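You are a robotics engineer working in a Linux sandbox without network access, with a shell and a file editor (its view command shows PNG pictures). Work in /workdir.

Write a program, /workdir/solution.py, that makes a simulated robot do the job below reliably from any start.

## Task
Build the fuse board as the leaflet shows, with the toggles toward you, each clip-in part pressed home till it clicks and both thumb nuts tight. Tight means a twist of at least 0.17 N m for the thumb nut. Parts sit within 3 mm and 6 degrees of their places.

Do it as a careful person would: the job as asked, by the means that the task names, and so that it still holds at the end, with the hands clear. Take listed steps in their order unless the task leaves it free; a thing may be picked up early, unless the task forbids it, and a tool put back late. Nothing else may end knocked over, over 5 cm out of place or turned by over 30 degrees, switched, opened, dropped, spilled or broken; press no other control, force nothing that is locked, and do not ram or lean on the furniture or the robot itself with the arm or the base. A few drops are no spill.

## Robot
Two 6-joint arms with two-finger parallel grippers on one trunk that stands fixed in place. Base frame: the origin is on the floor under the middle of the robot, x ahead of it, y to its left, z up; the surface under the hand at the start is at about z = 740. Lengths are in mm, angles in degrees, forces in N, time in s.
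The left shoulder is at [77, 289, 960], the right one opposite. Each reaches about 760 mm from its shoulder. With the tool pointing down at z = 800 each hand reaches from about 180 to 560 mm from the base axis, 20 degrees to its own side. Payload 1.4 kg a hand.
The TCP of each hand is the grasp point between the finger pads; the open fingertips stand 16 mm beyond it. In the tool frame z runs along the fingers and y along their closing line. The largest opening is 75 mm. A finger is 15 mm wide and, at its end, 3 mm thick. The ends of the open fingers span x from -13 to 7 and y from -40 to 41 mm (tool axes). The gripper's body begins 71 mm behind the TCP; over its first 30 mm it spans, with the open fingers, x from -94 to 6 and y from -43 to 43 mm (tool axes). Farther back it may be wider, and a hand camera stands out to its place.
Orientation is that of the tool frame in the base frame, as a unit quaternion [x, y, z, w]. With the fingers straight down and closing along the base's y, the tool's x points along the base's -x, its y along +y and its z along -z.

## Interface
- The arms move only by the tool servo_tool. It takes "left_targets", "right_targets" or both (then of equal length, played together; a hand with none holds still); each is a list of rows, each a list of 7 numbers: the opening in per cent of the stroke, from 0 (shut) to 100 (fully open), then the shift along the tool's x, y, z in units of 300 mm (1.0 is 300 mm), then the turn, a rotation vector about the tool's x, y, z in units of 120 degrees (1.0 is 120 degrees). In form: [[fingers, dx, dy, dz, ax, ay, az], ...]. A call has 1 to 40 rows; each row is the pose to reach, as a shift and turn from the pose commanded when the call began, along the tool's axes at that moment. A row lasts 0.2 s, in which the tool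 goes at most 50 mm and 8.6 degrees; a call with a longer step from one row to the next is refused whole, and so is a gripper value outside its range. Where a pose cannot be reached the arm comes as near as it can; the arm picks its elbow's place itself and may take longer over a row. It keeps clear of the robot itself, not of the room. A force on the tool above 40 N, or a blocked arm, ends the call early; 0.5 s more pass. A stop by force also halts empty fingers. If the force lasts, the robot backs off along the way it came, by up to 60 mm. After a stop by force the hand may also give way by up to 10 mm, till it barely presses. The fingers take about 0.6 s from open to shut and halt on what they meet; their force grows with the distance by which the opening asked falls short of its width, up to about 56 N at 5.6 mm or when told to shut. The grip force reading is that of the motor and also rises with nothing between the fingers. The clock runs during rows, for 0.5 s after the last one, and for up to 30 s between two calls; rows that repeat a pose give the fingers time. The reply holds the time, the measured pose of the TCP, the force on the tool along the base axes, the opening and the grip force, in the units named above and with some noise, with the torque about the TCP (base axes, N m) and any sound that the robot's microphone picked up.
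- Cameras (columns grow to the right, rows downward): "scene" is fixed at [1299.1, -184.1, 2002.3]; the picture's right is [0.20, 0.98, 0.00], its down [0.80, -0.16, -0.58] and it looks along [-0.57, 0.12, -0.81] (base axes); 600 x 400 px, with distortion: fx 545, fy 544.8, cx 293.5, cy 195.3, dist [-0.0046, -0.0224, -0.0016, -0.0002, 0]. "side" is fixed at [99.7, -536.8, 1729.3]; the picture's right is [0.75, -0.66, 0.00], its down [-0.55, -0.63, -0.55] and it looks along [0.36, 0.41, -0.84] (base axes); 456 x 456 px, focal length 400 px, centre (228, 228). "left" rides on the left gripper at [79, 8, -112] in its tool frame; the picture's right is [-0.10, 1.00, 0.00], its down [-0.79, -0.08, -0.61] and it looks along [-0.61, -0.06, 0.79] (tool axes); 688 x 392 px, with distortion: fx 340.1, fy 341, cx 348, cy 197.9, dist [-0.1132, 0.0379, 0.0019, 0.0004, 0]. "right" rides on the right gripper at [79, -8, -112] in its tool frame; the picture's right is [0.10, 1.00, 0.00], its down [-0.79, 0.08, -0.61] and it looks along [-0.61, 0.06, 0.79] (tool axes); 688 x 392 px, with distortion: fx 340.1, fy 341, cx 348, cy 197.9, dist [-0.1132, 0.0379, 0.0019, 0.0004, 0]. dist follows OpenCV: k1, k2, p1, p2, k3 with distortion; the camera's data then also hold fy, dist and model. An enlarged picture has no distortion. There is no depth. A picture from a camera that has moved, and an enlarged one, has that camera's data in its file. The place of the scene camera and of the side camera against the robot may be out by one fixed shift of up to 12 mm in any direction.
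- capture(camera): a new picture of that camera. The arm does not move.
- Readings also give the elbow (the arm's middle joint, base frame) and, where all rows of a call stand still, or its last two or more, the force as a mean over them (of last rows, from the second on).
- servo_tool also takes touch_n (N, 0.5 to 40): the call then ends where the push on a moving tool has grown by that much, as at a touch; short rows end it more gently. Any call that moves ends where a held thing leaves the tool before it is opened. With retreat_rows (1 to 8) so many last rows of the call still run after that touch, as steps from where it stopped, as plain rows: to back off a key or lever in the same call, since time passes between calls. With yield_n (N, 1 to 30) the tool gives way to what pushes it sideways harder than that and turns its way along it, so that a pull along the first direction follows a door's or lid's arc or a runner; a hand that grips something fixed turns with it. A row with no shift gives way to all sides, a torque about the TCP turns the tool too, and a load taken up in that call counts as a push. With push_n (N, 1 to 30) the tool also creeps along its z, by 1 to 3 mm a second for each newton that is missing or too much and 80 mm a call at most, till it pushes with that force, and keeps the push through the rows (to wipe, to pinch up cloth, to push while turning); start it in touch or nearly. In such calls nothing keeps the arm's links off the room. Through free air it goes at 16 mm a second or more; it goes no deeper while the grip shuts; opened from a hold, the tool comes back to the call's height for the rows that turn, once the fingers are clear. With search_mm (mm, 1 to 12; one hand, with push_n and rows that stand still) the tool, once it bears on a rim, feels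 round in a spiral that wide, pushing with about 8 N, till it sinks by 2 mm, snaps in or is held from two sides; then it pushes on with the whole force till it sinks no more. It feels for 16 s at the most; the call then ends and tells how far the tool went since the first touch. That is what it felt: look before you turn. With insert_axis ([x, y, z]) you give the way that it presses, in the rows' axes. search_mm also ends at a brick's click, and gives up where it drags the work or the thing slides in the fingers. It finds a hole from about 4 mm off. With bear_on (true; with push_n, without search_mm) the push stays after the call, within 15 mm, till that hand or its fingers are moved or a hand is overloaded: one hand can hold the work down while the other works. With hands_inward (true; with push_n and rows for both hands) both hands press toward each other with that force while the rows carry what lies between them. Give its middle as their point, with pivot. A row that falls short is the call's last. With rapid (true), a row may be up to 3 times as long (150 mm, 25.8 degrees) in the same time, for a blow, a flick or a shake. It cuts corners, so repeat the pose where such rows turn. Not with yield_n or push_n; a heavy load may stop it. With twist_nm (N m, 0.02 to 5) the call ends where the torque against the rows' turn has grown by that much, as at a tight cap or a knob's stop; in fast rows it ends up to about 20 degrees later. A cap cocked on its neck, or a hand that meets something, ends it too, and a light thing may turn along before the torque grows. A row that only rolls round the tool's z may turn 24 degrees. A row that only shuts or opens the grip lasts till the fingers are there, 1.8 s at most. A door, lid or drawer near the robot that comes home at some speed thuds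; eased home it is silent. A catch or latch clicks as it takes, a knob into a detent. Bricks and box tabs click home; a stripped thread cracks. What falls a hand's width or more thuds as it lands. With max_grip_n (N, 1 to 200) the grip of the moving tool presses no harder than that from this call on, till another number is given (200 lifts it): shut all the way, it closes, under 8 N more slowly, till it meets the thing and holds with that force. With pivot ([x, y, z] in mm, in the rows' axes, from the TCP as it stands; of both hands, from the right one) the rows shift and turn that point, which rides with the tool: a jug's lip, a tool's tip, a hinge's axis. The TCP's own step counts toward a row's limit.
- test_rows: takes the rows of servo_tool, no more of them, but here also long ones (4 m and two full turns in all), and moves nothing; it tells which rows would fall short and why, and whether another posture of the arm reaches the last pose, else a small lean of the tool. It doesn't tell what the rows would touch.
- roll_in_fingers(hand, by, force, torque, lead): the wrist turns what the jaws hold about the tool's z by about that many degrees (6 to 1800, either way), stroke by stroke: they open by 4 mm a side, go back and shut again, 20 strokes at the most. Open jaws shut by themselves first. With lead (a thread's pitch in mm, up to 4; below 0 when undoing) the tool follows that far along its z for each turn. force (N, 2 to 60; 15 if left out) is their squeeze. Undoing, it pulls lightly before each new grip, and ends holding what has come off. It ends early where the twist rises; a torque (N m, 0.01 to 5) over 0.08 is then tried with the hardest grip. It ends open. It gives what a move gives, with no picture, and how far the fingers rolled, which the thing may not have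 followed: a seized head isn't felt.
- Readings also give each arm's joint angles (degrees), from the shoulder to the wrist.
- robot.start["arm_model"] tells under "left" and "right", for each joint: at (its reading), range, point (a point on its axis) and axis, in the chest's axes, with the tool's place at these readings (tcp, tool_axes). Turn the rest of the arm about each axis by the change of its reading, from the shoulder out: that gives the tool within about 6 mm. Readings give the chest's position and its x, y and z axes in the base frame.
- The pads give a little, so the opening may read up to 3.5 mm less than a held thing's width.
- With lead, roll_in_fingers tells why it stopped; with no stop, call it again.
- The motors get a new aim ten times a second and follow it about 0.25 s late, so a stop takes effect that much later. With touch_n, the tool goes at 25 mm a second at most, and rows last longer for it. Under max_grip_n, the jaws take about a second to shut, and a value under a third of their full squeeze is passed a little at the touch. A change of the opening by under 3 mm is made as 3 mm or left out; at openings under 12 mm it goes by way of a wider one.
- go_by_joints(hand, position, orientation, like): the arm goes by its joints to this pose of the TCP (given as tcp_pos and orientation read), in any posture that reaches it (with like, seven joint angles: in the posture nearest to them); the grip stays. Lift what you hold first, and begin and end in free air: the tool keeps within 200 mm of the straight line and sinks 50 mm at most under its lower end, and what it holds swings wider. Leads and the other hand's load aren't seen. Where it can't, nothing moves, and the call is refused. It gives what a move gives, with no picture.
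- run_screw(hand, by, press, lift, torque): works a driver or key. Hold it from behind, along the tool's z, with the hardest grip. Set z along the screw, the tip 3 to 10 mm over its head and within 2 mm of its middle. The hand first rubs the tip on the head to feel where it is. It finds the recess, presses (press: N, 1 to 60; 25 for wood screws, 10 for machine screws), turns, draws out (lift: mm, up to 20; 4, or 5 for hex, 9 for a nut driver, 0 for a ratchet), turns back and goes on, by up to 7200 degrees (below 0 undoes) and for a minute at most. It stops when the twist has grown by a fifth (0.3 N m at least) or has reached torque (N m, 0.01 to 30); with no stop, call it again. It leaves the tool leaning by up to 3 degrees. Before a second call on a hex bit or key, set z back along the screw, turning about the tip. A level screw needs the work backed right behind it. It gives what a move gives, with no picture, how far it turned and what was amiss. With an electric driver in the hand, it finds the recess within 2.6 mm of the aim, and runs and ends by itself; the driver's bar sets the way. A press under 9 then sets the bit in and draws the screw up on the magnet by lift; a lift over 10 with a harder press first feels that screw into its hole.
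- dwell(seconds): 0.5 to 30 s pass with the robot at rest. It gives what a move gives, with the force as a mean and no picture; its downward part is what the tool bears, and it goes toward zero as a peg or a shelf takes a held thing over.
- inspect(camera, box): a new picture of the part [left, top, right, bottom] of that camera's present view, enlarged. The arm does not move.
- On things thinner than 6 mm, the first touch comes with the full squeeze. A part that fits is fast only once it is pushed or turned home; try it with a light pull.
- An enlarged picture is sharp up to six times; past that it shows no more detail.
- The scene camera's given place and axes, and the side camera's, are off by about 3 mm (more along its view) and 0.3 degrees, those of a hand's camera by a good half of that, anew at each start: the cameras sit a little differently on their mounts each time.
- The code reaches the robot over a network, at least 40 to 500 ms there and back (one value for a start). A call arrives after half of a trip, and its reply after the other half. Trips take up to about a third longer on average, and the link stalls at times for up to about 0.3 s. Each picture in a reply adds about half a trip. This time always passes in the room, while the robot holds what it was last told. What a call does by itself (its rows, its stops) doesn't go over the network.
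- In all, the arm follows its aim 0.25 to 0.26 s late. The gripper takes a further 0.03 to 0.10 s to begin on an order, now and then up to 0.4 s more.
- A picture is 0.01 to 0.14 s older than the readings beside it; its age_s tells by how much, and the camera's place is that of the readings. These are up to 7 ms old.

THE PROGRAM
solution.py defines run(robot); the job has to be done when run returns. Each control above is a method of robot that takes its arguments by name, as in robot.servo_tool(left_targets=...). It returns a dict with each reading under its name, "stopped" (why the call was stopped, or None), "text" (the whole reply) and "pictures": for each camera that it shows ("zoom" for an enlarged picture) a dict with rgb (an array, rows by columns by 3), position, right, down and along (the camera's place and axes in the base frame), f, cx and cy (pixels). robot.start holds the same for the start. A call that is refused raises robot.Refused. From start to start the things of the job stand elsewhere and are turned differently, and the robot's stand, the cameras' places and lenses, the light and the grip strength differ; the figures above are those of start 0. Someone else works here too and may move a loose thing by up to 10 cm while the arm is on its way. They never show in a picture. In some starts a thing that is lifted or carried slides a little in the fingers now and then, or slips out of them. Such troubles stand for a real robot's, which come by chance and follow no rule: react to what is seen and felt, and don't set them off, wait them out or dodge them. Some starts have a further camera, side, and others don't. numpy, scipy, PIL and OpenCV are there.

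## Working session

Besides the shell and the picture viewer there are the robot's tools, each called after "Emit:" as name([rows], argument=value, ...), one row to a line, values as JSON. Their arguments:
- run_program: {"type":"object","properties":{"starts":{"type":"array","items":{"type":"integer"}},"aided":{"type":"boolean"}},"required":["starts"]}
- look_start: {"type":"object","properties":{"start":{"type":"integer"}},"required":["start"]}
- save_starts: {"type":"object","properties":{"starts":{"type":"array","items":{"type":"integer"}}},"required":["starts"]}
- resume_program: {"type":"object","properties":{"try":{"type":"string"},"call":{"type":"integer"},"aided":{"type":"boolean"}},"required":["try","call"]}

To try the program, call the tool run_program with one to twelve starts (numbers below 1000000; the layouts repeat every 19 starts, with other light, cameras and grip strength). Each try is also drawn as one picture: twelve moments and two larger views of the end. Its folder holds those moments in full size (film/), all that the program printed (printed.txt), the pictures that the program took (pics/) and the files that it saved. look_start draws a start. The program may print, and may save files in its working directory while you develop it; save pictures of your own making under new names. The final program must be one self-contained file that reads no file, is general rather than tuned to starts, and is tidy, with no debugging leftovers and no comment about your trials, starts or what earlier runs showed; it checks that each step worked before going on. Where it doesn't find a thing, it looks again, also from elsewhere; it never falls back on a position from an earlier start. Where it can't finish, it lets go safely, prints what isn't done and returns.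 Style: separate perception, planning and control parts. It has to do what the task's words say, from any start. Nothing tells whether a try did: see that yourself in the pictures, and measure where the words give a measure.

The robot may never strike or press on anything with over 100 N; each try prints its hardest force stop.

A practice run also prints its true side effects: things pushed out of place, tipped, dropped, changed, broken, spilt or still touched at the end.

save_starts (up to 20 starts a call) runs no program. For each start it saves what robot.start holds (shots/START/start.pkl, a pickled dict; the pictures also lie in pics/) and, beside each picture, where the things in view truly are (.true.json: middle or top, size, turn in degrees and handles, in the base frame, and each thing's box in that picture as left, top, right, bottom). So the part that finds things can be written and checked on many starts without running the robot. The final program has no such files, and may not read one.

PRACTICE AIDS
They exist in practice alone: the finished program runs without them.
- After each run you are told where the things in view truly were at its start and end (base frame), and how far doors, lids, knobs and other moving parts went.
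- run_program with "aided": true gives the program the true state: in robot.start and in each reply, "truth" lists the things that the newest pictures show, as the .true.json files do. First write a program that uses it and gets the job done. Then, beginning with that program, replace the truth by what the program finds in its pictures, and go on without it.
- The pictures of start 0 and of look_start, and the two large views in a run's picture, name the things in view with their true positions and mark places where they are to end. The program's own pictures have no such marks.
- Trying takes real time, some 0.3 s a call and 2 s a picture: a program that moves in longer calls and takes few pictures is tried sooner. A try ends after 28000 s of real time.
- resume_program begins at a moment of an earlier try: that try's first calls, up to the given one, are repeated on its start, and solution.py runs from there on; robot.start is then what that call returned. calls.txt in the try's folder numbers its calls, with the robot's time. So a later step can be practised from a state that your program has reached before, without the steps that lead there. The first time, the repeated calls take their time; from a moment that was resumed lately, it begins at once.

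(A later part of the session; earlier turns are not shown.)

```bash
cd /workdir; cat src/30_vision.py src/40_calibration.py src/50_survey.py
```

```text
# ======================================================================================
# Perception: pictures, and fitting a shape's edges to them
# ======================================================================================

EDGE_CONTRAST = .1


def opponent(rgb):
    """Brightness and two colour differences."""
    return rgb @ np.array([[1 / 3, 1.2, -.6], [1 / 3, -1.2, -.6], [1 / 3, 0, 1.2]], np.float32)


class View:
    """A picture without distortion, with the pose of its camera and whatever blocks its sight."""

    def __init__(self, picture):
        rgb, self.f = picture['rgb'], picture['f']
        self.centre = np.array([picture['cx'], picture['cy']]) - .5
        self.valid = np.ones(rgb.shape[:2], np.uint8)
        self.size = np.array(rgb.shape[1::-1])
        self.margin = self.size // 24 * ('dist' in picture)
        if 'dist' in picture:
            lens = np.array([[self.f, 0, self.centre[0]], [0, picture.get('fy', self.f), self.centre[1]], [0, 0, 1]])
            self.centre = self.centre + self.margin
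            ideal = np.array([[self.f, 0, self.centre[0]], [0, self.f, self.centre[1]], [0, 0, 1]])
            size = (self.size + 2 * self.margin).tolist()
            maps = cv2.initUndistortRectifyMap(lens, np.asarray(picture['dist']), None, ideal, size, cv2.CV_32FC1)
            rgb = cv2.remap(rgb, *maps, cv2.INTER_CUBIC, borderMode=cv2.BORDER_REPLICATE)
            self.valid = cv2.remap(self.valid, *maps, cv2.INTER_NEAREST)
        self.valid = cv2.erode(self.valid, np.ones((5, 5), np.uint8), borderValue=0)
        axes = np.c_[picture['right'], picture['down'], picture['along']]
        self.raw, self.frame = rgb, pose(Rotation.from_matrix(axes).as_matrix(), picture['position'])
        self.camera, self.balance = None, np.full(3, .01)
        self.blockers = []
        self.slopes = {}

    def project(self, points):
        local = apply(inverse(self.frame), points)
        return local[..., :2] / np.maximum(local[..., 2:], 1) * self.f + self.centre

    def rays(self, pixels):
        flat = (np.asarray(pixels) - self.centre) / self.f
        return unit(np.concatenate([flat, np.ones_like(flat[..., :1])], -1) @ self.frame[:3, :3].T)

    def on_plane(self, pixels, height):
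        rays = self.rays(pixels)
        return self.frame[:3, 3] + rays * (height - self.frame[2, 3]) / np.minimum(rays[..., 2:], -1e-3)

    def box_round(self, points, closest=4):
        """The box of the picture that shows these points, enlarged so many times at most."""
        pixels = self.project(points) - self.margin
        middle, size = (pixels.max(0) + pixels.min(0)) / 2, np.ptp(pixels, axis=0)
        half = self.size / 2 * np.clip(np.max(size / self.size), 1 / closest, 1)
        middle = np.clip(middle, half, self.size - half)
        return [round(edge) for edge in (*(middle - half), *(middle + half))]

    def covers(self, pixels):
        return self.lookup(self.valid, pixels, cv2.INTER_NEAREST) > 0

    def colours(self, points):
        pixels = self.project(points)
        return self.lookup(self.raw, pixels[self.covers(pixels)])

    @staticmethod
    def lookup(image, pixels, method=cv2.INTER_LINEAR):
        pixels = np.asarray(pixels, np.float32)
        count = pixels.size // 2
        grid = np.resize(pixels, (count // 512 + 1, 512, 2))
        values = cv2.remap(image, grid, None, method).reshape(-1, *image.shape[2:])
        return values[:count].reshape(pixels.shape[:-1] + image.shape[2:])

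    def gradients(self, blur):
        if blur not in self.slopes:
            smooth = cv2.GaussianBlur(opponent((self.raw * self.balance).astype(np.float32)), (0, 0), blur)
            self.slopes[blur] = [cv2.Scharr(smooth, -1, *order, scale=np.hypot(blur, 1) * 2.5 / 32) for order in ((1, 0), (0, 1))]
        return self.slopes[blur]

    def trace(self, things, pixels):
        """Distance, paint, normal and index of the nearest of some placed shapes along each pixel's ray."""
        rays = self.rays(pixels)
        best = [np.full(len(rays), np.inf), np.zeros(len(rays), int), np.zeros((len(rays), 3)), np.full(len(rays), -1)]
        for index, (shape, frame) in enumerate(things):
            eye, local = apply(inverse(frame), self.frame[:3, 3]), rays @ frame[:3, :3]
            offset = shape.middle - eye
            near = np.nonzero(offset @ offset - (local @ offset) ** 2 < shape.radius ** 2)[0]
            if len(near):
                distance, paint, normal = shape.trace(eye, local[near])
                nearer = distance < best[0][near]
                for store, values in zip(best, (distance, paint, normal, np.full(len(near), index))):
                    store[near[nearer]] = values[nearer]
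        return best


class Outline:
    """Points on the edges of a placed shape that a view shows, and the contrast expected there."""

    def __init__(self, view, shape, frame, others=(), count=400, backdrop=WOOD):
        eye = apply(inverse(frame), view.frame[:3, 3])
        tails, heads = shape.corners[shape.ends[:, 0]], shape.corners[shape.ends[:, 1]]
        facing = np.einsum('nkc,nc->nk', shape.sides, eye - tails) > 0
        sharp = np.sum(shape.sides[:, 0] * shape.sides[:, 1], 1) < .88
        spans = view.project(apply(frame, heads)) - view.project(apply(frame, tails))
        lengths = np.minimum(norm(spans), 900) * ((facing.any(1) & sharp) | (facing[:, 0] != facing[:, 1]))
        total = np.cumsum(lengths)
        marks = np.arange(.5, total[-1], max(2, total[-1] / count / 2))
        edge = np.searchsorted(total, marks)
        share = 1 - (total[edge] - marks) / lengths[edge]
        points = tails[edge] + share[:, None] * (heads - tails)[edge]
        pixels = view.project(apply(frame, points))
        normals = unit(spans[edge]) @ [[0, 1], [-1, 0]]
        things = [(shape, frame), *others, *view.blockers]
        seen = view.trace(things, np.vstack([pixels, pixels - 1.2 * normals, pixels + 1.2 * normals]))
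        distance, paint, face, owner = (np.split(values, 3) for values in seen)
        depth = norm(points - eye)
        paints = [np.where(owner[k] < 0, backdrop, paint[k]) for k in (1, 2)]
        step = np.abs(np.minimum(distance[1], 1e4) - np.minimum(distance[2], 1e4)) > 4 + 12 * depth / view.f
        crease = (np.sum(face[1] * face[2], 1) < .88) | step
        hidden = distance[0] < depth - .3
        for k in (1, 2):
            hidden |= (owner[k] > 0) & (distance[k] < depth - 6)
        keep = ~hidden & view.covers(pixels) & ((paints[0] != paints[1]) | crease)
        self.view, self.edge, self.share = view, edge[keep], share[keep]
        self.points, self.pixels, self.normals = points[keep], pixels[keep], normals[keep]
        self.contrast = opponent(PALETTE[paints[1][keep]] - PALETTE[paints[0][keep]])
        self.weights = np.where(norm(self.contrast) > 0, 1, .5)

    def motion(self, frame, pivot):
        """How far each point moves across its edge, in pixels, per unit of a twist in the pivot's frame."""
        local = apply(inverse(self.view.frame) @ frame, self.points)
        across = np.c_[self.normals, -np.sum(self.normals * local[:, :2], 1) / local[:, 2]] * self.view.f / local[:, 2:]
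        across = across @ (inverse(self.view.frame) @ pivot)[:3, :3]
        return np.c_[across, np.radians(np.cross(apply(inverse(pivot) @ frame, self.points), across))]

    def responses(self, reach, blur):
        """How well the picture shows each edge at offsets from -reach to reach steps of one blur."""
        offsets = np.arange(-reach, reach + 1) * blur
        pixels = self.pixels[:, None] + offsets[:, None] * self.normals[:, None]
        gx, gy = (self.view.lookup(image, pixels) for image in self.view.gradients(blur))
        nx, ny = self.normals[:, 0, None, None], self.normals[:, 1, None, None]
        across, along = gx * nx + gy * ny, norm(gy * nx - gx * ny)
        size = norm(across)
        agreement = np.einsum('nkc,nc->nk', across, unit(self.contrast)) / (size + 1e-6)
        agreement[norm(self.contrast) == 0] = 1
        return size * np.clip(1 - (along / (size + 1e-6)) ** 2, 0, 1) * np.clip(.5 + agreement, 0, 1)

    def candidates(self, reach, blur):
        """Offsets in pixels and strengths of the picture's edges near each point."""
        response = self.responses(reach + 1, blur)
        before, here, after = response[:, :-2], response[:, 1:-1], response[:, 2:]
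        peak = (here > before) & (here >= after)
        fraction = np.where(peak, (before - after) / np.minimum(2 * (before + after - 2 * here), -1e-9), 0)
        return (np.arange(-reach, reach + 1) + fraction) * blur, peak * here ** 2 / (here ** 2 + EDGE_CONTRAST ** 2)


@dataclass
class Fit:
    """A fitted pose, the share of its edges that the picture shows, and how firmly they hold it."""
    frame: np.ndarray
    score: float
    information: np.ndarray
    points: int


def search_step(outlines, motion, spread, blur):
    """The twist, within a spread, that best lays some outlines on their pictures' edges."""
    reach = 14
    response = np.vstack([outline.responses(reach, blur) for outline in outlines]) ** 2
    response *= np.concatenate([outline.weights for outline in outlines])[:, None] / (response + (1.5 * EDGE_CONTRAST) ** 2)
    random = np.random.default_rng(0)
    steps = random.normal(size=(3000, 6)) * spread
    for shrink in .35 * .7 ** np.arange(5):
        columns = np.clip(np.round(steps @ motion.T / blur).astype(int) + reach, 0, 2 * reach)
        best = steps[np.argsort(-response[np.arange(len(motion)), columns].sum(1))[:30]]
        steps = np.vstack([best, np.repeat(best, 25, 0) + random.normal(size=(750, 6)) * spread * shrink])
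    return best[0]


def fit_pose(views, shape, frame, spread, others=(), pivot=None, count=400, backdrop=WOOD):
    """Lay a shape on some pictures. The spread is the doubt about each shift and turn in the pivot's axes."""
    pivot = shift(apply(frame, shape.middle)) if pivot is None else pivot
    spread, step = np.array(spread, float), np.zeros(6)

    def traced():
        placed = pivot @ twist(step) @ inverse(pivot) @ frame
        outlines = [Outline(view, shape, placed, others, count, backdrop) for view in views]
        return outlines, np.vstack([np.zeros((0, 6))] + [outline.motion(placed, pivot @ shift(step[:3])) for outline in outlines])

    for doubt in (spread, .3 * spread, .1 * spread):
        outlines, motion = traced()
        pixels = np.sqrt(np.mean((motion * doubt) ** 2) * 6) if len(motion) > 12 else 0
        if pixels < 2.5:
            break
        step += search_step(outlines, motion, doubt, int(np.clip(pixels / 4.5 + 1, 2, 8)))
    for blur, reach in ((2, 4), (1, 5), (1, 3)):
        if len(motion) <= 12:
            return Fit(frame, 0, np.zeros((6, 6)), 0)
        offsets, strengths = map(np.vstack, zip(*(outline.candidates(reach, blur) for outline in outlines)))
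        trust = np.concatenate([outline.weights for outline in outlines])
        change = np.zeros(6)
        for width in np.geomspace(reach * blur / 2.5, blur * .8, 8):
            misses = offsets - (motion @ change)[:, None]
            votes = strengths * np.exp(-.5 * (misses / width) ** 2)
            support = votes.sum(1)
            weights = trust * support / (support + .15) * .3 / width ** 2
            information = (motion.T * weights) @ motion
            pull = motion.T @ (weights * (votes * misses).sum(1) / (support + 1e-9)) - (step + change) / spread ** 2
            change += np.linalg.solve(information + np.diag(spread ** -2), pull)
        step += change
        score, points = np.average(support, weights=trust), len(motion)
        if reach > 3:
            outlines, motion = traced()
    return Fit(pivot @ twist(step) @ inverse(pivot) @ frame, score, information, points)


# ======================================================================================
# Perception: where the arms and their cameras truly are
# ======================================================================================

GEAR_PLAY = np.array([.18, .06, .02, .02, .15, .07])


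class ArmModel:
    """An arm as it truly is: with joint offsets, gear play, and errors in its camera's mount and its own."""

    SPREAD = np.r_[1, 1, 1, 2.5, 1.5, 2.8, [.06] * 6, 1.3, 1.3, 1.8, .15, .15, .15, 1.3, 1.3, 1.3, .25, .25, .03]

    def __init__(self, side, errors):
        self.side, self.offsets, self.play = side, errors[:6], GEAR_PLAY + errors[6:12]
        self.mount = CAMERA_MOUNTS[side] @ twist(errors[12:18])
        self.limits = JOINT_LIMITS + self.offsets[:, None]
        # The readings are nearly right with the hand pointing down straight ahead of its shoulder.
        ahead = pose(pointing_down(), (400, 300 * side, 970))
        reached = tool_pose(side, solve_joints(side, ahead) + self.offsets)[:3, 3]
        self.base = shift(ahead[:3, 3]) @ twist(errors[18:] + [0, 0, 0, 0, -.3, 0]) @ shift(-reached)

    def joints(self, motors, slack):
        return motors + self.offsets - self.play * slack

    def frames(self, joints):
        return self.base @ arm_frames(self.side, joints)

    def tool(self, joints):
        return self.frames(joints)[..., 6, :, :]

    def solve(self, tools):
        return solve_joints(self.side, inverse(self.base) @ tools)

    def margins(self, joints):
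        """How far each joint is from its nearer limit; below zero where there is no posture."""
        return np.nan_to_num(np.minimum(joints - self.limits[:, 0], self.limits[:, 1] - joints), nan=-90)

    def body(self, joints, opening):
        """The placed shapes that make up the arm."""
        frames = self.frames(joints)
        return [(shape, frames[index]) for index, shape in LINK_SHAPES] + [(hand_shape(round(opening)), frames[6])]


class Calibration:
    """The models of both arms and the board's pose that best explain the hands' views of the board."""

    SPREAD = np.r_[ArmModel.SPREAD, ArmModel.SPREAD, 8, 8, .3, .15, .15, .5]
    SIGHTING_SPREAD = np.array([.4, .4, .45, .15, .12, .08])

    def __init__(self, board):
        self.restart(board)

    def restart(self, board):
        self.first_board = board
        self.values = np.zeros(len(self.SPREAD))
        self.sightings = []
        self.models, self.board = self.unpack(self.values)

    def unpack(self, values):
        models = {side: ArmModel(side, errors) for side, errors in zip((1, -1), np.split(values[:-6], 2))}
        return models, self.first_board @ twist(values[-6:])

    def add(self, side, motors, slack, camera, fit):
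        doubt = np.diag(self.SIGHTING_SPREAD ** 2) + 4 * np.linalg.inv(fit.information + 1e-4 * np.eye(6))
        self.sightings.append((side, motors, slack, inverse(camera) @ fit.frame, np.linalg.inv(np.linalg.cholesky(doubt))))
        for _ in range(3):
            misses = self.misses(self.values)
            weights = np.repeat(1 / (1 + np.sum(misses ** 2, 1) / 30), 6) if len(self.sightings) > 6 else 1
            slopes = np.array([(self.misses(self.values + nudge) - misses).ravel() for nudge in np.diag(self.SPREAD * .01)]) * 100
            pull = (slopes * weights) @ misses.ravel() + self.values / self.SPREAD
            self.values -= np.linalg.solve((slopes * weights) @ slopes.T + np.eye(len(pull)), pull) * self.SPREAD
        self.models, self.board = self.unpack(self.values)

    def misses(self, values):
        (models, board), result = self.unpack(values), []
        for side in {sighting[0] for sighting in self.sightings}:
            _, motors, slack, seen, scale = map(np.array, zip(*(s for s in self.sightings if s[0] == side)))
            model = models[side]
            miss = untwist(inverse(board) @ model.tool(model.joints(motors, slack)) @ model.mount @ seen)
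            result.append((scale @ miss[..., None])[..., 0])
        return np.vstack(result)


# ======================================================================================
# Perception: finding things by their colours in many pictures at once
# ======================================================================================

LEVELS = 60
UNSEEN = LEVELS ** 3
LEAST_MATCH = .3


def colour_features(rgb):
    """Brightness, redness and blueness of balanced colours."""
    logs = np.log(rgb + .06)
    return np.stack([logs.mean(-1), logs[..., 0] - logs[..., 1], logs[..., 2] - logs[..., 1]], -1)


def colour_codes(rgb):
    return np.minimum(np.sqrt(rgb) * 36, LEVELS - 1).astype(np.int32) @ np.array([LEVELS ** 2, LEVELS, 1], np.int32)


@functools.cache
def agreements():
    """For each paint and each quantised colour, how well they agree compared with the best paint."""
    colours = colour_features(((np.indices((LEVELS,) * 3).reshape(3, -1).T + .5) / 36) ** 2)
    likelihoods = []
    for mean, spread in zip(colour_features(PALETTE), PAINT_SPREADS):
        axes = rot_x(heading(mean[1:] + (.05, -.08)))
        likelihoods.append((1 + norm((colours - mean) @ axes / spread) ** 2 / 6) ** -4.5 / spread.prod() ** .5)
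    likelihoods = np.array(likelihoods) * np.where(np.isin(range(len(PALETTE)), (WOOD, WHITE)), 2.5, 1)[:, None]
    return np.c_[np.sqrt(likelihoods / likelihoods.max(0)), np.zeros(len(PALETTE))].astype(np.float32)


def wood_balance(colours):
    """The gains that give the table top, which most of these colours come from, its usual colour."""
    warmth = (colours[:, 0] + 1.) / (colours[:, 2] + 1.)
    return PALETTE[WOOD] / (np.median(colours[warmth >= np.median(warmth)], 0) + 1)


class Swatch:
    """A view's quantised colours, without the places that known things cover."""

    def __init__(self, view, known=()):
        self.view, self.codes = view, colour_codes(cv2.GaussianBlur(view.raw, (0, 0), .7) * view.balance.astype(np.float32))
        self.codes[view.valid == 0] = UNSEEN
        self.hide([*view.blockers, *known])

    def hide(self, things):
        for shape, frame in things:
            for solid in shape.solids:
                corners = apply(frame, solid.corners)
                if apply(inverse(self.view.frame), corners)[:, 2].min() > 15:
                    outline = cv2.convexHull(np.round(self.view.project(corners)).astype(np.int32))
                    cv2.fillConvexPoly(self.codes, outline, UNSEEN)

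    def at(self, points):
        pixels = np.clip(self.view.project(points) + .5, 0, np.array(self.codes.shape[::-1]) - 1).astype(int)
        return self.codes[pixels[..., 1], pixels[..., 0]]


SIGHTS = rot_z(np.arange(16) * 22.5) @ rot_y(np.arange(5)[:, None] * 15 + 7.5) @ Z


class Template:
    """Painted points on a kind of part as it lies and in the air round it, and from where each can be seen."""

    def __init__(self, kind, rest):
        self.kind, self.rest = kind, rest
        random, shape = np.random.default_rng(0), Shape([solid.moved(rest) for solid in kind.shape.solids])
        eyes = shape.middle + 1500 * SIGHTS.reshape(-1, 3)
        hits = []
        for eye in eyes[::5]:
            rays = unit(random.uniform(shape.low, shape.high, (600, 3)) - eye)
            distance, paint, normal = shape.trace(eye, rays)
            hit = np.isfinite(distance)
            hits.append(np.c_[eye + distance[hit, None] * rays[hit], normal[hit], paint[hit]])
        hits = random.permutation(np.vstack(hits))
        paints = [paint for paint in np.unique(hits[:, 6]).astype(int) if paint == kind.key or np.mean(hits[:, 6] == paint) > .06]
        self.marks = [self.mark(shape, hits[hits[:, 6] == paint], paint) for paint in paints]
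        groups = [hits[hits[:, 6] == paint][:24 if paint == kind.key and len(paints) > 1 else 48] for paint in paints]
        points, normals, _ = np.split(np.vstack(groups), (3, 6), 1)
        facing = [(shape.trace(eye, unit(points - eye))[0] > norm(points - eye) - .5) * np.sum(normals * unit(eye - points), 1) for eye in eyes]
        air, gap = random.uniform(shape.low - [15, 15, 0], shape.high + [15, 15, 0], (4000, 3)), 4 + shape.radius / 30
        air = air[np.abs(shape.gaps(air, 30) - gap - 1) < 1][:80]
        lines = air + np.multiply.outer(np.linspace(-1.5, 1.5, 31) * shape.radius, SIGHTS.reshape(-1, 1, 3))
        clear = shape.gaps(lines.reshape(-1, 3), gap).reshape(lines.shape[:3]).min(0) > gap - 1
        self.points, self.weights = np.vstack([points, air]), np.c_[np.maximum(facing, 0), clear].reshape(*SIGHTS.shape[:2], -1)
        sizes = [len(group) for group in groups + [air]]
        self.paints, self.groups = np.repeat(paints + [WOOD], sizes), np.repeat(np.eye(len(sizes)), sizes, 0)
        self.unseen_shares = np.array([.5 if np.mean(hits[:, 6] == paint) < .3 else .2 for paint in paints] + [.5])

    @staticmethod
    def mark(shape, hits, paint):
        """The middle and the size of the largest patch of a paint."""
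        patches = [hits[Shape([solid]).gaps(hits[:, :3], 9) < 8, :3] for solid in shape.solids if solid.paint == paint]
        patch = max(patches, key=len)
        return paint, np.median(patch, 0), max(4, np.sqrt(patch[:, :2].std(0).prod()))

    def shares(self, swatches, frames):
        """For some poses on the table, how much of each paint agrees with the pictures and how much is seen."""
        points = apply(frames, self.points)
        agreed, seen = np.zeros((2, *points.shape[:2]))
        for swatch in swatches:
            near = np.nonzero(swatch.view.covers(swatch.view.project(frames[:, :3, 3])) | (self.kind.shape.radius > 80))[0]
            codes = swatch.at(points[near])
            x, y, z = unit(apply(inverse(frames[near]), swatch.view.frame[None, :3, 3])[:, 0]).T
            steep, round_about = np.degrees(np.arccos(z)) // 15, np.round(heading((x, y)) / 22.5) % 16
            weights = self.weights[np.minimum(steep, 4).astype(int), round_about.astype(int)] * (codes != UNSEEN)
            agreed[near] += weights * agreements()[self.paints, codes]
            seen[near] += weights
        return agreed @ self.groups, seen @ self.groups

    def scores(self, swatches, places):
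        """How well each place (x, y and yaw) suits the pictures, from zero to one."""
        agreed, seen = self.shares(swatches, table_poses(places.reshape(-1, 3)))
        return np.exp(np.log((agreed + 4 * self.unseen_shares) / (seen + 4)).mean(1)).reshape(places.shape[:-1])

    def seeds(self, swatches, area, known):
        """Places, at all yaws, that put a patch of paint where the pictures show most of it."""
        yaws = np.arange(0, 360, 15) if len(self.kind.twins) < 3 else np.zeros(1)
        places = []
        for paint, middle, size in self.marks:
            grid = np.stack(np.meshgrid(*(np.arange(*limits, size / 1.5) for limits in area), TABLE + middle[2], indexing='ij'), -1)[:, :, 0]
            codes = np.array([swatch.at(grid) for swatch in swatches])
            share = agreements()[paint, codes].sum(0) / ((codes != UNSEEN).sum(0) + .5 + len(swatches) / 20)
            share = cv2.GaussianBlur(share, (0, 0), 1.2)
            peaks = share == cv2.dilate(share, np.ones((5, 5)))
            peaks[peaks] = gaps(grid[peaks] * [1, 1, 0] + (TABLE + 8) * Z, known, 1) > 0
            spots = grid[peaks][np.argsort(-share[peaks])[:12], :2]
            places.append(np.dstack([spots[:, None] - (rot_z(yaws) @ middle)[:, :2], np.tile(yaws, (len(spots), 1))]))
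        return np.vstack(places)

    def search(self, swatches, area, known):
        """The best poses for the part in an area, with their scores."""
        places = self.seeds(swatches, area, known)
        scores = self.scores(swatches, places)
        best = np.argsort(-scores.max(1))[:6, None]
        places = places[best, np.argsort(-scores, 1)[best[:, 0], :3]].reshape(-1, 3)
        random = np.random.default_rng(0)
        spread = np.array([3 + self.kind.shape.radius / 8] * 2 + [10])
        for shrink in .75 ** np.arange(7):
            trials = places[:, None] + random.normal(size=(len(places), 24, 3)) * spread * shrink * (np.arange(24) > 0)[:, None]
            scores = self.scores(swatches, trials)
            kept = np.argsort(-scores.max(1))[:max(6, len(places) - 4)]
            places, scores = trials[kept, scores[kept].argmax(1)], scores[kept].max(1)
        return list(zip(scores, table_poses(places) @ self.rest))


def table_poses(places):
    return pose(rot_z(places[:, 2]), np.c_[places[:, :2], np.full(len(places), TABLE)])


@functools.cache
def templates_of(kind):
    return [Template(kind, rest) for rest in kind.rests]


def distance_between(kind, first, second):
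    """How far a part's corners go from one pose to another, or to one that looks the same."""
    return norm(apply(first @ kind.twins, kind.hull.corners) - apply(second, kind.hull.corners)).max(1).min()


def flat_spread(doubt, turn):
    return doubt, doubt, .1, .1, .1, turn


def key_share(view, kind, frame, others):
    """How much of a part's telling paint shows where it should; a half where none of it can be seen."""
    pixels = view.project(apply(frame, kind.key_points))
    _, paint, _, owner = view.trace([(kind.shape, frame), *others, *view.blockers], pixels)
    pixels = np.unique(np.round(pixels[(paint == kind.key) & (owner == 0) & view.covers(pixels)] / 2).astype(int) * 2, axis=0)
    return (agreements()[kind.key, colour_codes(view.lookup(view.raw, pixels) * view.balance)].sum() + 4) / (len(pixels) + 8)


def find_board(view):
    """The best fit of the board anywhere in front of the robot."""
    fits = [fit_pose([view], BOARD, pose(rot_z(-90), (x, y, TABLE)), flat_spread(18, 4), count=200)
            for x in range(440, 570, 40) for y in range(-180, 181, 45)]
    best = max(fits, key=lambda fit: fit.score)
    return fit_pose([view], BOARD, best.frame, (4, 4, 4, .5, .5, 1))


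def find_leaflet(views, board):
    """The leaflet stands behind the board and faces the robot."""
    fits = [fit_pose(views, LEAFLET.shape, board @ shift(x, y, 0), flat_spread(22, 5), count=50)
            for x in range(-150, 151, 50) for y in (180, 225, 270)]
    return max(fits, key=lambda fit: fit.score).frame


class Survey:
    """Pictures of the table, in which parts are looked for one after the other."""

    def __init__(self, views, known):
        self.known = list(known)
        self.swatches = [Swatch(view, known) for view in views]

    def best_views(self, shape, frame, count):
        points = apply(frame, shape.corners[::len(shape.corners) // 16 + 1])
        sizes = [np.mean(swatch.at(points) != UNSEEN) ** 3 * swatch.view.f / norm(swatch.view.frame[:3, 3] - frame[:3, 3])
                 for swatch in self.swatches]
        return [self.swatches[index].view for index in np.argsort(sizes)[::-1][:count] if sizes[index] > .2 * max(sizes)]

    def find(self, kind, area):
        """The score and pose of the best match for a kind of part in an area."""
        matches = []
        for score, frame in sorted((match for template in templates_of(kind) for match in template.search(self.swatches, area, self.known)),
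                                   key=lambda match: -match[0]):
            middle = apply(frame, kind.shape.middle)[:2]
            differs = all(distance_between(kind, frame, other) > 9 for _, other, _ in matches)
            if differs and np.all((middle > area[:, 0]) & (middle < area[:, 1])) and self.has_room(kind, frame):
                if not matches or (score > .7 * matches[0][0] and len(matches) < 4):
                    doubt = flat_spread(3 + kind.shape.radius / 15, 6)
                    fit = fit_pose(self.best_views(kind.shape, frame, 4), kind.shape, frame, doubt, self.known, count=100)
                    matches.append((score, frame, fit))
        scored = [(score * np.sqrt(fit.score), fit.frame) for score, _, fit in matches if self.has_room(kind, fit.frame)]
        return max(scored, key=lambda match: match[0], default=(0, None))

    def has_room(self, kind, frame):
        room = gaps(apply(frame, np.vstack([kind.hull.middle, kind.skin])), self.known, 1)
        return room[0] > 0 and room.min() > -5

    def accept(self, kind, frame):
        self.known.append((kind.hull, frame))
        for swatch in self.swatches:
            swatch.hide([(kind.hull, frame)])

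    def find_all(self, kinds, area):
        """Find one part for each entry of a list of kinds, the large ones first."""
        found = []
        for _, alike in itertools.groupby(sorted(kinds, key=lambda kind: -kind.shape.radius), lambda kind: kind.shape.radius):
            alike, matches = list(alike), {}
            while alike:
                for kind in set(alike) - set(matches):
                    matches[kind] = self.find(kind, area)
                kind = max(matches, key=lambda kind: matches[kind][0])
                score, frame = matches.pop(kind)
                alike.remove(kind)
                if score > LEAST_MATCH:
                    found.append((kind, frame, score))
                    self.accept(kind, frame)
                    matches = {kind: match for kind, match in matches.items() if match[0] > .55 and self.has_room(kind, match[1])}
        return found
```

```bash
cd /workdir; cat src/60_planning.py src/70_control.py
```

```text
# ======================================================================================
# Planning: room, routes and viewpoints
# ======================================================================================

FINGER_GAP = 6          # between each open finger and the part
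ROUTE_ROOM = 22


def gaps(points, obstacles, limit):
    """How far points are from some placed shapes, up to a limit."""
    flat = points.reshape(-1, 3)
    result = np.full(len(flat), float(limit))
    low, high = flat.min(0, initial=1e4), flat.max(0, initial=-1e4)
    for shape, frame in obstacles:
        corners = apply(frame, shape.corners)
        start, end = corners.min(0) - limit, corners.max(0) + limit
        if np.all(start < high) and np.all(end > low):
            near = np.nonzero(flat[:, 2] < end[2])[0]
            for axis in (1, 0):
                near = near[(flat[near, axis] > start[axis]) & (flat[near, axis] < end[axis])]
            result[near] = np.minimum(result[near], shape.gaps(apply(inverse(frame), flat[near]), limit))
    return result.reshape(points.shape[:-1])


def clearances(arm, postures, openings, obstacles, limit, load=None):
    """The room round an arm in each of some postures, with each of its openings and any points that it carries."""
    result = np.zeros(len(postures))
    openings = np.broadcast_to(openings, (len(postures), np.shape(openings)[-1]))
    for start in range(0, len(postures), 100):
        chunk = slice(start, start + 100)
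        frames = arm.model.frames(postures[chunk])
        points = [hand_points(frames[:, 6], column) for column in openings[chunk].T]
        room = [HAND_ROOM] * len(points) + [np.full(len(skin), 8) for _, skin in LINK_POINTS]
        points += [apply(frames[:, index], skin) for index, skin in LINK_POINTS]
        if load is not None:
            points, room = points + [apply(frames[:, 6], load)], room + [np.zeros(len(load))]
        points = np.concatenate(points, 1)
        result[chunk] = (np.minimum(gaps(points, obstacles, limit + 8), 3 * (points[..., 2] - TABLE - 1.2)) - np.concatenate(room)).min(1)
    return np.minimum(result, limit)


def posture_costs(arm, postures):
    """Postures near a joint's limit cost more, those beyond it without end."""
    margins = arm.model.margins(postures)
    return np.where(margins.min(-1) > 2.5, np.sum(np.clip(1 - margins / [14, 14, 14, 14, 14, 14], 0, 1) ** 2, -1) * 2
                    + np.clip(1 - (postures[..., 2] - 25) / 45, 0, 1) ** 2 * 4, np.inf)


def plan_route(arm, start, goal, opening, obstacles, load=None):
    """Postures that lead from one posture to another with room to spare."""
    def room_along(path):
        dense = np.vstack([np.linspace(a, b, int(np.abs(b - a).max() / 3) + 2) for a, b in zip(path, path[1:])])
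        away = [np.abs(dense - end).max(1) for end in (start, goal)]
        needed = np.minimum(ROUTE_ROOM, np.minimum(*(room - 3 + .7 * far for room, far in zip(ends, away))))
        return np.min(clearances(arm, dense, [opening], obstacles, ROUTE_ROOM, load) - needed)

    def raised(posture, height):
        return arm.model.solve(shift(height * Z) @ arm.model.tool(posture))

    ends = clearances(arm, np.array([start, goal]), [opening], obstacles, ROUTE_ROOM, load)
    paths = [[]] + [[raised(start, height), raised(goal, height)] for height in (30, 70, 120)]
    paths += [[start + lift, goal + lift] for lift in np.outer((8, 16, 28), [0, -1, .3, .3, 0, 0])]
    random = np.random.default_rng(0)
    for spread in np.linspace(8, 35, 60):
        detour = random.normal(size=6) * spread - [0, spread, 0, 0, 0, 0]
        paths.append([start + share * (goal - start) + detour for share in random.uniform((0, .6), (.4, 1))])
    best, most = None, -12
    for path in paths:
        if all(arm.model.margins(via).min() > 1 for via in path):
            room = room_along([start, *path, goal])
            if room > most:
                best, most = path, room
            if room >= 0:
                break
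    if best is None:
        raise Trouble(f'the {arm.name} arm finds no free way')
    return [*best, goal]


def plan_approach(arm, tool, opening, obstacles, ways=None, load=None):
    """A pose in the clear from which a straight move leads to a tool pose: along the tool, from above, or between."""
    ways = unit(np.linspace(-tool[:3, 2], Z, 4)) if ways is None else ways
    lengths = np.arange(8, 121, 8)
    starts = pose(tool[:3, :3], tool[:3, 3] + lengths[:, None, None] * ways).reshape(-1, 4, 4)
    postures = arm.model.solve(starts)
    costs, room = posture_costs(arm, postures), np.zeros(len(starts))
    room[np.isfinite(costs)] = clearances(arm, postures[np.isfinite(costs)], [opening], obstacles, 16, load)
    costs, room = costs.reshape(len(lengths), -1), room.reshape(len(lengths), -1)
    tightest = np.minimum.accumulate(np.minimum(room, 6))
    costs = np.maximum.accumulate(costs) + 3 * (1 - tightest / 6) ** 2 + 6 * (1 - room / 16) + np.abs(lengths - 40)[:, None] / 50
    if not np.isfinite(costs).any():
        raise Trouble(f'the {arm.name} hand has no straight way in')
    return starts[np.argmin(costs + np.arange(len(ways)) * .1)]


def plan_viewpoint(arm, target, distance, obstacles, avoid=(), load=None):
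    """A posture from which the hand's camera has a free sight of a point, from a side not yet used."""
    toward = heading(target[:2] - (60, 300 * arm.side))
    yaws, leans, stretches = (grid.ravel() for grid in np.meshgrid(np.arange(-100, 101, 20), np.arange(-24, 49, 12), (1, 1.2, 1.5, 1.9, 2.4)))
    turns = pointing_down(toward + yaws, leans)
    eye, sight = CAMERA_MOUNTS[arm.side][:3, 3], rot_y(-22) @ Z
    tools = pose(turns, target - (turns @ (eye + np.outer(distance * stretches, sight))[..., None])[..., 0])
    postures = arm.model.solve(tools)
    costs = posture_costs(arm, postures) + 3 * (stretches - 1) + (leans / 30) ** 2 + norm(postures - arm.joints) / 80
    eyes = tools[:, :3, 3] + turns @ eye
    for used in avoid:
        costs += 6 * np.clip(1 - angle_between(eyes - target, used - target) / 45, 0, 1)
    best = np.isfinite(costs)
    room = clearances(arm, postures[best], [arm.opening], obstacles, 30, load)
    lines = target + np.linspace(.1, 1, 30)[:, None, None] * (eyes[best] - target)
    hidden = gaps(lines, obstacles, 5).min(0) < 4
    costs = costs[best] + 4 * hidden + np.where(room > 18, (30 - room) / 12, np.inf)
    if not np.isfinite(costs).any():
        raise Trouble(f'the {arm.name} camera has no viewpoint')
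    return postures[best][costs.argmin()]


# ======================================================================================
# Planning: grips, and how a part gets to its seat
# ======================================================================================

PAD = np.array([(x, 0, z) for z in range(-3, 16, 2) for x in range(5, -24, -2) if x > -6.5 - (16 - z) * .84])


@dataclass
class Grips:
    """Tool poses in a part's frame, the widths that they hold and what speaks against each."""
    tools: np.ndarray
    widths: np.ndarray
    costs: np.ndarray

    def __getitem__(self, index):
        return Grips(self.tools[index], self.widths[index], self.costs[index])

    def for_pressing(self):
        """The same grips, dearer the more a push down on the part would turn it in the fingers."""
        levers = np.sum(apply(self.tools, [(-1, 0, 10)])[:, 0] * np.cross(self.tools[:, :3, 1], Z), 1)
        return Grips(self.tools, self.widths, self.costs + (levers / 7) ** 2)


@functools.cache
def grips_of(kind):
    turns = (rot_y(np.arange(0, 360, 7.5))[:, None] @ rot_z([0, 180])).reshape(-1, 3, 3)
    fingers = np.vstack([solid.skin(12) for solid in finger_solids(1, 0)])
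    found = []
    for faces in kind.faces:
        half = np.array(faces.half)
        spots = [np.linspace(-extent, extent, min(9, int(extent / 2) * 2 + 1)) * (extent > 3) for extent in half + [0, 1]]
        tools = pose(turns[:, None], [(u, 0, v) for u in spots[0] for v in spots[1]]).reshape(-1, 4, 4) @ shift(1, 0, -9)
        pads = apply(tools, PAD)[..., ::2]
        touching = np.prod(np.clip((half - np.abs(pads)) / 3, 0, 1), -1)
        areas = 4 * touching.sum(1) * max(1, 8 / half[0])
        axes = pose(np.c_[faces.along, faces.across, np.cross(faces.along, faces.across)], faces.centre)
        middles = np.einsum('nk,nkc->nc', touching, pads) / (touching.sum(1)[:, None] + 1e-9)
        levers = np.abs(middles - apply(inverse(axes), kind.shape.middle)[::2]) / np.maximum(half, 12)
        keep = areas > 24
        tools, costs = axes @ tools[keep], 60 / areas[keep] + levers[keep] ** 2 @ [1, .2]
        points = np.vstack([(fingers + [0, faces.width / 2 + 3, 0]) * [1, s, 1] for s in (1, -1)] + [HAND_POINTS[HAND_SIDES == 0]])
        room = np.concatenate([kind.hull.gaps(apply(chunk, points).reshape(-1, 3), 4).reshape(len(chunk), -1).min(1)
                               for chunk in np.array_split(tools, 8)])
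        found.append((tools[room > 2], np.full(np.sum(room > 2), faces.width), costs[room > 2]))
    return Grips(*map(np.concatenate, zip(*found)))


def reaching_costs(arm, tools):
    """The postures for some grips from above with level fingers, and what each costs before obstacles are counted."""
    level = (np.abs(tools[..., 2, 1]) < .08) & (tools[..., 2, 2] < -.25)
    postures = np.full(level.shape + (6,), np.nan)
    postures[level] = arm.model.solve(tools[level])
    lowest = (tools[..., 2, :3] @ hand_shape(STROKE).corners[-8:].T).min(-1) + tools[..., 2, 3]
    costs = posture_costs(arm, postures) + 1.5 * (1 + tools[..., 2, 2]) + (postures[..., 4] / 90 - 1) ** 2
    return postures, np.where(level & (lowest > TABLE + 8) & np.isfinite(costs), costs, np.inf)


def holding_costs(arm, grips, frames, obstacles):
    """What each grip costs an arm with the part at each of some poses."""
    postures, costs = reaching_costs(arm, frames[:, None] @ grips.tools)
    able = np.isfinite(costs + grips.costs)
    widths = np.broadcast_to(grips.widths, able.shape)[able]
    room = clearances(arm, postures[able], np.add.outer(widths, [-3, 2 * FINGER_GAP]), obstacles, 6)
    costs[able] += np.where(room > .8, 2 * (1 - room / 6) ** 2, np.inf)
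    return costs + grips.costs


@dataclass
class Move:
    """Take a part with one arm and grip, then seat it, set it down, or hand it to the other arm's grip."""
    cost: float
    action: str
    arm: object
    grip: Grips
    start: np.ndarray
    goal: np.ndarray
    second_grip: Grips = None


class Options:
    """The grips with which one arm can hold a part at a pose, each with the best of the part's equal turns."""

    def __init__(self, arm, grips, frames, costs):
        self.arm, self.index = arm, np.nonzero(np.isfinite(costs.min(0)))[0]
        self.grips = Grips(grips.tools, grips.widths, costs.min(0))[self.index]
        self.frames = frames[costs.argmin(0)][self.index]

    @classmethod
    def at(cls, arm, kind, grips, frame, obstacles):
        return cls(arm, grips, frame @ kind.twins, holding_costs(arm, grips, frame @ kind.twins, obstacles))


def plan_direct(kind, taking, seat, obstacles):
    grips = taking.grips.for_pressing()
    costs = holding_costs(taking.arm, grips, seat @ kind.twins, obstacles)
    if np.isfinite(costs).any():
        twin, best = np.unravel_index(costs.argmin(), costs.shape)
        return Move(costs[twin, best], 'seat', taking.arm, grips[best], taking.frames[best], seat @ kind.twins[twin])


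def plan_station(kind, taking, seating, stations, obstacles):
    """Set the part down where a grip that can seat it is to be had."""
    legs, bound = (taking, seating), np.zeros(len(stations))
    for leg in legs:
        some = leg.grips[np.argsort(leg.grips.costs)[::len(leg.grips.costs) // 150 + 1]]
        bound += (reaching_costs(leg.arm, stations[:, None] @ some.tools)[1] + some.costs).min(1)
    moves = []
    for station in stations[np.argsort(bound)[:min(24, np.isfinite(bound).sum())]]:
        down, up = (holding_costs(leg.arm, leg.grips, station[None], obstacles)[0] for leg in legs)
        best = down.argmin()
        if np.isfinite(down[best] + up.min()):
            moves.append(Move(down[best] + up.min() + 1, 'set down', taking.arm, taking.grips[best], taking.frames[best], station))
        if len(moves) == 4:
            break
    return min(moves, key=lambda move: move.cost, default=None)


HANDOVER_POSES = pose(Rotation.random(1200, random_state=0).as_matrix()[:, None],
                      [(340, 0, 940), (410, 0, 940), (380, 80, 960), (380, -80, 960)]).reshape(-1, 4, 4)


def hands_room(first, second):
    """The room between two hands on one part while either opens and draws back."""
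    room = np.inf
    for still, moving in ((first, second), (second, first)):
        points = np.vstack([hand_points(inverse(still.tools) @ moving.tools @ shift(0, 0, -back), moving.widths + gap)
                            for back, gap in ((0, 0), (0, 2 * FINGER_GAP), (25, 2 * FINGER_GAP))])
        room = min(room, np.min(hand_shape(round(still.widths)).gaps(points, 20) - np.tile(HAND_ROOM, 3)))
    return room


def plan_handover(kind, taking, seating, obstacles):
    """Pass the part through the air to a grip of the other arm that can seat it."""
    def marks(grips):
        return apply(grips.tools, [(0, 0, 12), (-12, 0, -5), (-30, 0, -30), (-50, 0, -90), (84, 0, -118)]).swapaxes(0, 1)

    apart = np.array([norm(a[:, None] - b) for a, b in zip(marks(taking.grips), marks(seating.grips))])
    crowding = np.clip(1 - apart / np.array([28, 45, 90, 180, 110])[:, None, None], 0, 1)
    totals = taking.grips.costs[:, None] + seating.grips.costs + 12 * np.sum(crowding ** 2, 0)
    totals += np.random.default_rng(0).uniform(0, .6, totals.shape)
    moves = []
    for pair in np.argsort(totals, axis=None)[:400]:
        given, taken = np.unravel_index(pair, totals.shape)
        holds = ((taking.arm, taking.grips[given]), (seating.arm, seating.grips[taken]))
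        room = hands_room(holds[0][1], holds[1][1])
        if room < 7:
            continue
        frames = HANDOVER_POSES @ shift(-kind.shape.middle)
        postures = [arm.model.solve(frames @ grip.tools) for arm, grip in holds]
        costs = sum(posture_costs(arm, joints) + norm((joints - arm.home) / [90, 90, 90, 150, 90, 150]) ** 2 / 2
                    for (arm, _), joints in zip(holds, postures))
        for best in np.argsort(costs)[:min(5, np.isfinite(costs).sum())]:
            links = [arm.model.body(joints[best], STROKE)[:-1] for (arm, _), joints in zip(holds, postures)]
            if all(clearances(arm, joints[best][None], [STROKE], obstacles + other, 25)[0] >= 25
                   for (arm, _), joints, other in zip(holds, postures, links[::-1])):
                cost = holds[0][1].costs + holds[1][1].costs + costs[best] + 25 / room
                moves.append(Move(cost, 'hand over', taking.arm, holds[0][1], taking.frames[given], frames[best], holds[1][1]))
                break
        if len(moves) == 30:
            break
    return min(moves, key=lambda move: move.cost, default=None)


def free_stations(kind, area, obstacles):
    """Poses in which a part can lie by itself in an area of the table."""
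    (near, _), (right, left) = area + np.array([1, -1]) * (kind.shape.radius * .8 + 10)
    spots = np.array([(x, y, TABLE) for x in np.arange(max(near, 240), 620, 35) for y in np.arange(right, left, 35)])
    spots = spots[norm(np.abs(spots[:, :2]) - (60, 300)) < 560]
    room = gaps(spots + 5 * Z, obstacles, 120)
    chosen = []
    for spot in spots[np.argsort(-room)][:np.sum(room > kind.shape.radius * .6 + 12)]:
        if all(norm(spot - other) > 65 for other in chosen):
            chosen.append(spot)
    yaws = range(0, 360, 15) if len(kind.twins) < 3 else range(0, 360, 30)
    stations = np.array([pose(rot_z(yaw), spot) @ rest for spot in chosen[:16] for yaw in yaws for rest in kind.rests]).reshape(-1, 4, 4)
    return stations[gaps(apply(stations, kind.skin), obstacles, 20).min(1, initial=20) > 15]


def plan_move(kind, takings, arms, seat, area, obstacles):
    """The cheapest next move toward a seat, or none."""
    takings = [taking for taking in takings if len(taking.frames)]
    moves = [plan_direct(kind, taking, seat, obstacles) for taking in takings]
    if takings and not any(move and move.cost < 6 for move in moves):
        seatings = [Options.at(arm, kind, grips_of(kind).for_pressing(), seat, obstacles) for arm in arms]
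        stations = free_stations(kind, area, obstacles)
        for taking, seating in itertools.product(takings, (seating for seating in seatings if len(seating.frames))):
            moves.append(plan_station(kind, taking, seating, stations, obstacles))
            if taking.arm is not seating.arm and kind.shape.radius > 35:
                moves.append(plan_handover(kind, taking, seating, obstacles))
    return min(filter(None, moves), key=lambda move: move.cost, default=None)


# ======================================================================================
# Control: one arm
# ======================================================================================

ROW_TIME = .2
AIM_LIMITS = JOINT_LIMITS + [.3, -.3] - np.outer(np.arange(6) == 2, (6, 0))
FAST, STEADY, SLOW = 200, 90, 25        # mm per second


class Friction:
    """How far each joint's aim must lead for it to move: a band whose middle and half width are learnt."""

    def __init__(self):
        self.band = np.array([[0, .3], [-.2, 1.45], [-.2, 1.05], [0, 1.2], [0, 1], [0, .78]])
        self.doubt = np.tile(np.eye(2) * .04, (6, 1, 1))

    def lead(self, ways):
        return self.band[:, 0] + ways * self.band[:, 1]

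    def drift(self, middle, width=0):
        self.doubt[:, 0, 0] += np.square(middle)
        self.doubt[:, 1, 1] += np.square(width)

    def learn(self, joint, way, lead, noise):
        row = np.array([1, way])
        gain = self.doubt[joint] @ row / (row @ self.doubt[joint] @ row + noise ** 2)
        self.band[joint] += gain * np.clip(lead - row @ self.band[joint], -1.5, 1.5)
        self.doubt[joint] -= np.outer(gain, row @ self.doubt[joint])


def reading_of(reply, name):
    return pose(Rotation.from_quat(reply[f'{name}_orientation']).as_matrix(), reply[f'{name}_tcp_pos'])


class Arm:
    """An arm with soft, sticky joints. 'Joints' are true angles, 'motors' their readings, 'aim' their command."""

    def __init__(self, robot, name, calibration):
        self.robot, self.name, self.side, self.calibration = robot, name, SIDES[name], calibration
        self.friction = Friction()
        self.motors, self.slack = None, np.zeros(6)
        self.read(robot.start)
        self.aim, self.aim_known = self.motors.copy(), False
        self.opening, self.squeeze, self.push = STROKE, 200, np.zeros(6)
        self.home = solve_joints(self.side, pose(pointing_down(20 * self.side), (290, 400 * self.side, 985)))
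        self.held, self.hold, self.held_width = None, None, 0       # a part, the tool's pose in its frame, and the opening

    def read(self, reply):
        motors = np.array(reply[f'{self.name}_joint angles'], float)[[0, 1, 3, 4, 5, 6]]
        place = tool_pose(self.side, motors)[:3, 3]
        slopes = jacobian(self.side, motors, place)[:3]
        motors += slopes.T @ np.linalg.solve(slopes @ slopes.T + 9 * np.eye(3), reply[f'{self.name}_tcp_pos'] - place)
        if self.motors is not None:
            self.slack = np.clip(self.slack + (motors - self.motors) / np.maximum(GEAR_PLAY, .1), -1, 1)
        self.motors, self.reply, self.width = motors, reply, reply[f'{self.name}_width']

    @property
    def model(self):
        return self.calibration.models[self.side]

    @property
    def joints(self):
        return self.model.joints(self.motors, self.slack)

    @property
    def tool(self):
        return self.model.tool(self.joints)

    @property
    def camera(self):
        return self.tool @ self.model.mount

    def body(self):
        return self.model.body(self.joints, self.width)

    def posture(self, tool):
        joints = self.model.solve(tool)
        if self.model.margins(joints).min() <= 0:
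            raise Trouble(f'the {self.name} hand cannot reach a pose')
        return joints

    def sighted(self, view):
        """Give a picture of the hand's camera its true pose. Its own readings are the newest."""
        self.motors = solve_joints(self.side, view.frame @ inverse(CAMERA_MOUNTS[self.side]))
        view.frame = self.camera
        view.blockers = [(hand_in_view(round(self.width + (2 if self.held else 0))), self.tool)]

    def anchor(self):
        """Make the command known again by naming a pose outright; only in free air."""
        tool = tool_pose(self.side, self.motors)
        try:
            self.read(self.robot.go_by_joints(hand=self.name, position=tool[:3, 3].tolist(),
                                              orientation=Rotation.from_matrix(tool[:3, :3]).as_quat().tolist(),
                                              like=np.insert(self.motors, 2, 0).tolist()))
        except self.robot.Refused:
            return
        self.aim, self.aim_known = solve_joints(self.side, tool), True

    def send(self, aims, openings=None, **options):
        """Play a list of aims as rows. Returns all that the robot said."""
        openings = np.broadcast_to(self.opening if openings is None else openings, len(aims))
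        rows, last = [], self.aim
        for aim, opening in zip(np.clip(aims, *AIM_LIMITS.T), openings):
            step = untwist(inverse(tool_pose(self.side, last)) @ tool_pose(self.side, aim))
            count = int(max(norm(step[:3]) / 46, norm(step[3:]) / 8)) + 1
            rows += [(between, opening) for between in np.linspace(last, aim, count + 1)[1:]]
            last = aim
        said = ''
        while rows:
            tools = inverse(tool_pose(self.side, self.aim)) @ tool_pose(self.side, [aim for aim, _ in rows[:40]])
            steps = untwist(tools)
            count = np.argmax(np.r_[norm(steps[:, 3:]) > 115, True] | np.r_[norm(steps[:, :3]) > 290, True])
            batch, rows = rows[:count], rows[count:]
            targets = np.c_[[opening / STROKE * 100 for _, opening in batch], steps[:count, :3] / 300, steps[:count, 3:] / 120]
            self.read(self.robot.servo_tool(**{f'{self.name}_targets': targets.tolist()}, **options))
            self.aim, self.opening = batch[-1]
            said += self.reply['text']
            if self.reply['stopped']:
                self.aim, self.aim_known = self.motors.copy(), False
                if self.held and 'left the tool' in self.reply['stopped']:
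                    part, self.held = self.held, None
                    part.frame = self.tool @ inverse(self.hold)
                    raise Lost(part, 'has slipped from the fingers')
                raise Trouble(self.reply['stopped'])
        return said

    def aims_along(self, path, speed):
        """Aims that carry the joints through some postures, and the way that each joint goes last."""
        path = np.vstack([self.joints, *path])
        dense = np.vstack([path[:1]] + [np.linspace(a, b, int(np.abs(b - a).max() / 3) + 2)[1:] for a, b in zip(path, path[1:])])
        tools = tool_pose(self.side, dense)
        steps = untwist(inverse(tools[:-1]) @ tools[1:])
        lengths = np.r_[0, np.cumsum(np.max([norm(steps[:, :3]), 5.5 * norm(steps[:, 3:]), 5 * np.abs(np.diff(dense, axis=0)).max(1)], 0))]
        count = int(lengths[-1] / speed / ROW_TIME) + 1
        pace = np.r_[.6, np.ones(count), (.6, .3, .12) if speed > SLOW else ()]
        marks = np.cumsum(pace) / pace.sum() * lengths[-1]
        goals = np.transpose([np.interp(marks, lengths, column) for column in dense.T])
        aims, ways, farthest, run = [], np.zeros(6), path[0].copy(), np.zeros(6)
        for goal in goals:
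            moves = ((goal - farthest) * ways > 0) | (np.abs(goal - farthest) > .1)
            turned = np.where(moves, np.sign(goal - farthest), ways)
            run = np.where(turned == ways, run, 0) + np.abs(goal - farthest) * moves
            ways, farthest = turned, np.where(moves, goal, farthest)
            lead = self.friction.lead(ways) + self.model.play * ways - self.model.offsets
            if not aims:
                aims.append(np.where(ways != 0, path[0] + lead, self.aim - self.push))
            aims.append(np.where(ways != 0, farthest + lead, self.aim - self.push))
        return aims + aims[-1:], ways * (run > .5)

    def follow(self, path, speed=FAST, opening=None, free=True, push=None):
        """Go through some postures, with a push if given; in free air, learn from where the joints come to rest."""
        before, push = self.motors, np.zeros(6) if push is None else push
        aims, ways = self.aims_along(path, speed)
        pushes, self.push = np.linspace(self.push, push, len(aims) - 1), push
        said = self.send(aims + pushes[np.r_[:len(pushes), -1]], opening)
        travel = min(np.abs(self.motors - before).max(), 40)
        self.friction.drift(.04 + .004 * travel, .02 + .002 * travel)
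        self.slack = np.where(ways != 0, ways, self.slack)
        for joint in np.nonzero(ways * free)[0]:
            self.friction.learn(joint, ways[joint], self.aim[joint] - self.motors[joint], .06 if speed <= SLOW else .15)
        return said

    def line(self, tool, start=None):
        """Postures along the straight way to a tool pose."""
        start = self.tool if start is None else start
        step = untwist(inverse(start) @ tool)
        count = int(max(norm(step[:3]) / 20, norm(step[3:]) / 8)) + 1
        return [self.posture(start @ twist(step * share)) for share in np.arange(1, count + 1) / count]

    def move(self, tool, speed=STEADY, **options):
        return self.follow(self.line(tool), speed, **options)

    def settle(self, tool, run_up, tolerance=.6, tries=4, point=(0, 0, 0)):
        """Come to rest at a pose exactly. Joints at rest jump when they start, so each try takes a run-up."""
        goal = self.posture(tool)
        back = np.nan_to_num(self.model.solve(shift(run_up) @ tool) - goal)
        back = np.where(back < 0, -1, 1) * np.maximum(np.abs(back), .8)
        for _ in range(tries):
            miss = untwist(shift(-np.array(point)) @ inverse(tool) @ self.tool @ shift(point))
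            if norm(miss[:3]) < tolerance and norm(miss[3:]) < tolerance:
                break
            self.follow([goal + back], STEADY, free=False)
            self.follow([goal], SLOW)

    def grip(self, opening, squeeze=None):
        """Move the fingers alone."""
        options = {} if squeeze in (None, self.squeeze) else {'max_grip_n': squeeze}
        self.squeeze = squeeze or self.squeeze
        return self.send([self.aim] * 4, opening, **options)

    def lean(self, force, point):
        """The change of aim that makes the tool push with a force at a point."""
        return jacobian(self.side, self.joints, point)[:3].T @ force / JOINT_STIFFNESS * 180 / np.pi

    def press(self, motors, force, point):
        """Push from a posture with a force, over and above the joints' friction."""
        push = self.lean(force, point)
        aim, self.push = motors + push + self.friction.lead(np.clip(push, -1, 1)), push
        return self.send(np.linspace(self.aim, aim, 4)[[1, 2, 3, 3]])

    def relax(self):
        """Take the strain out of the arm where it stands."""
        for _ in range(2):
            self.send(np.linspace(self.aim, self.motors + self.friction.lead(0), 4)[1:])
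        self.push = np.zeros(6)
```

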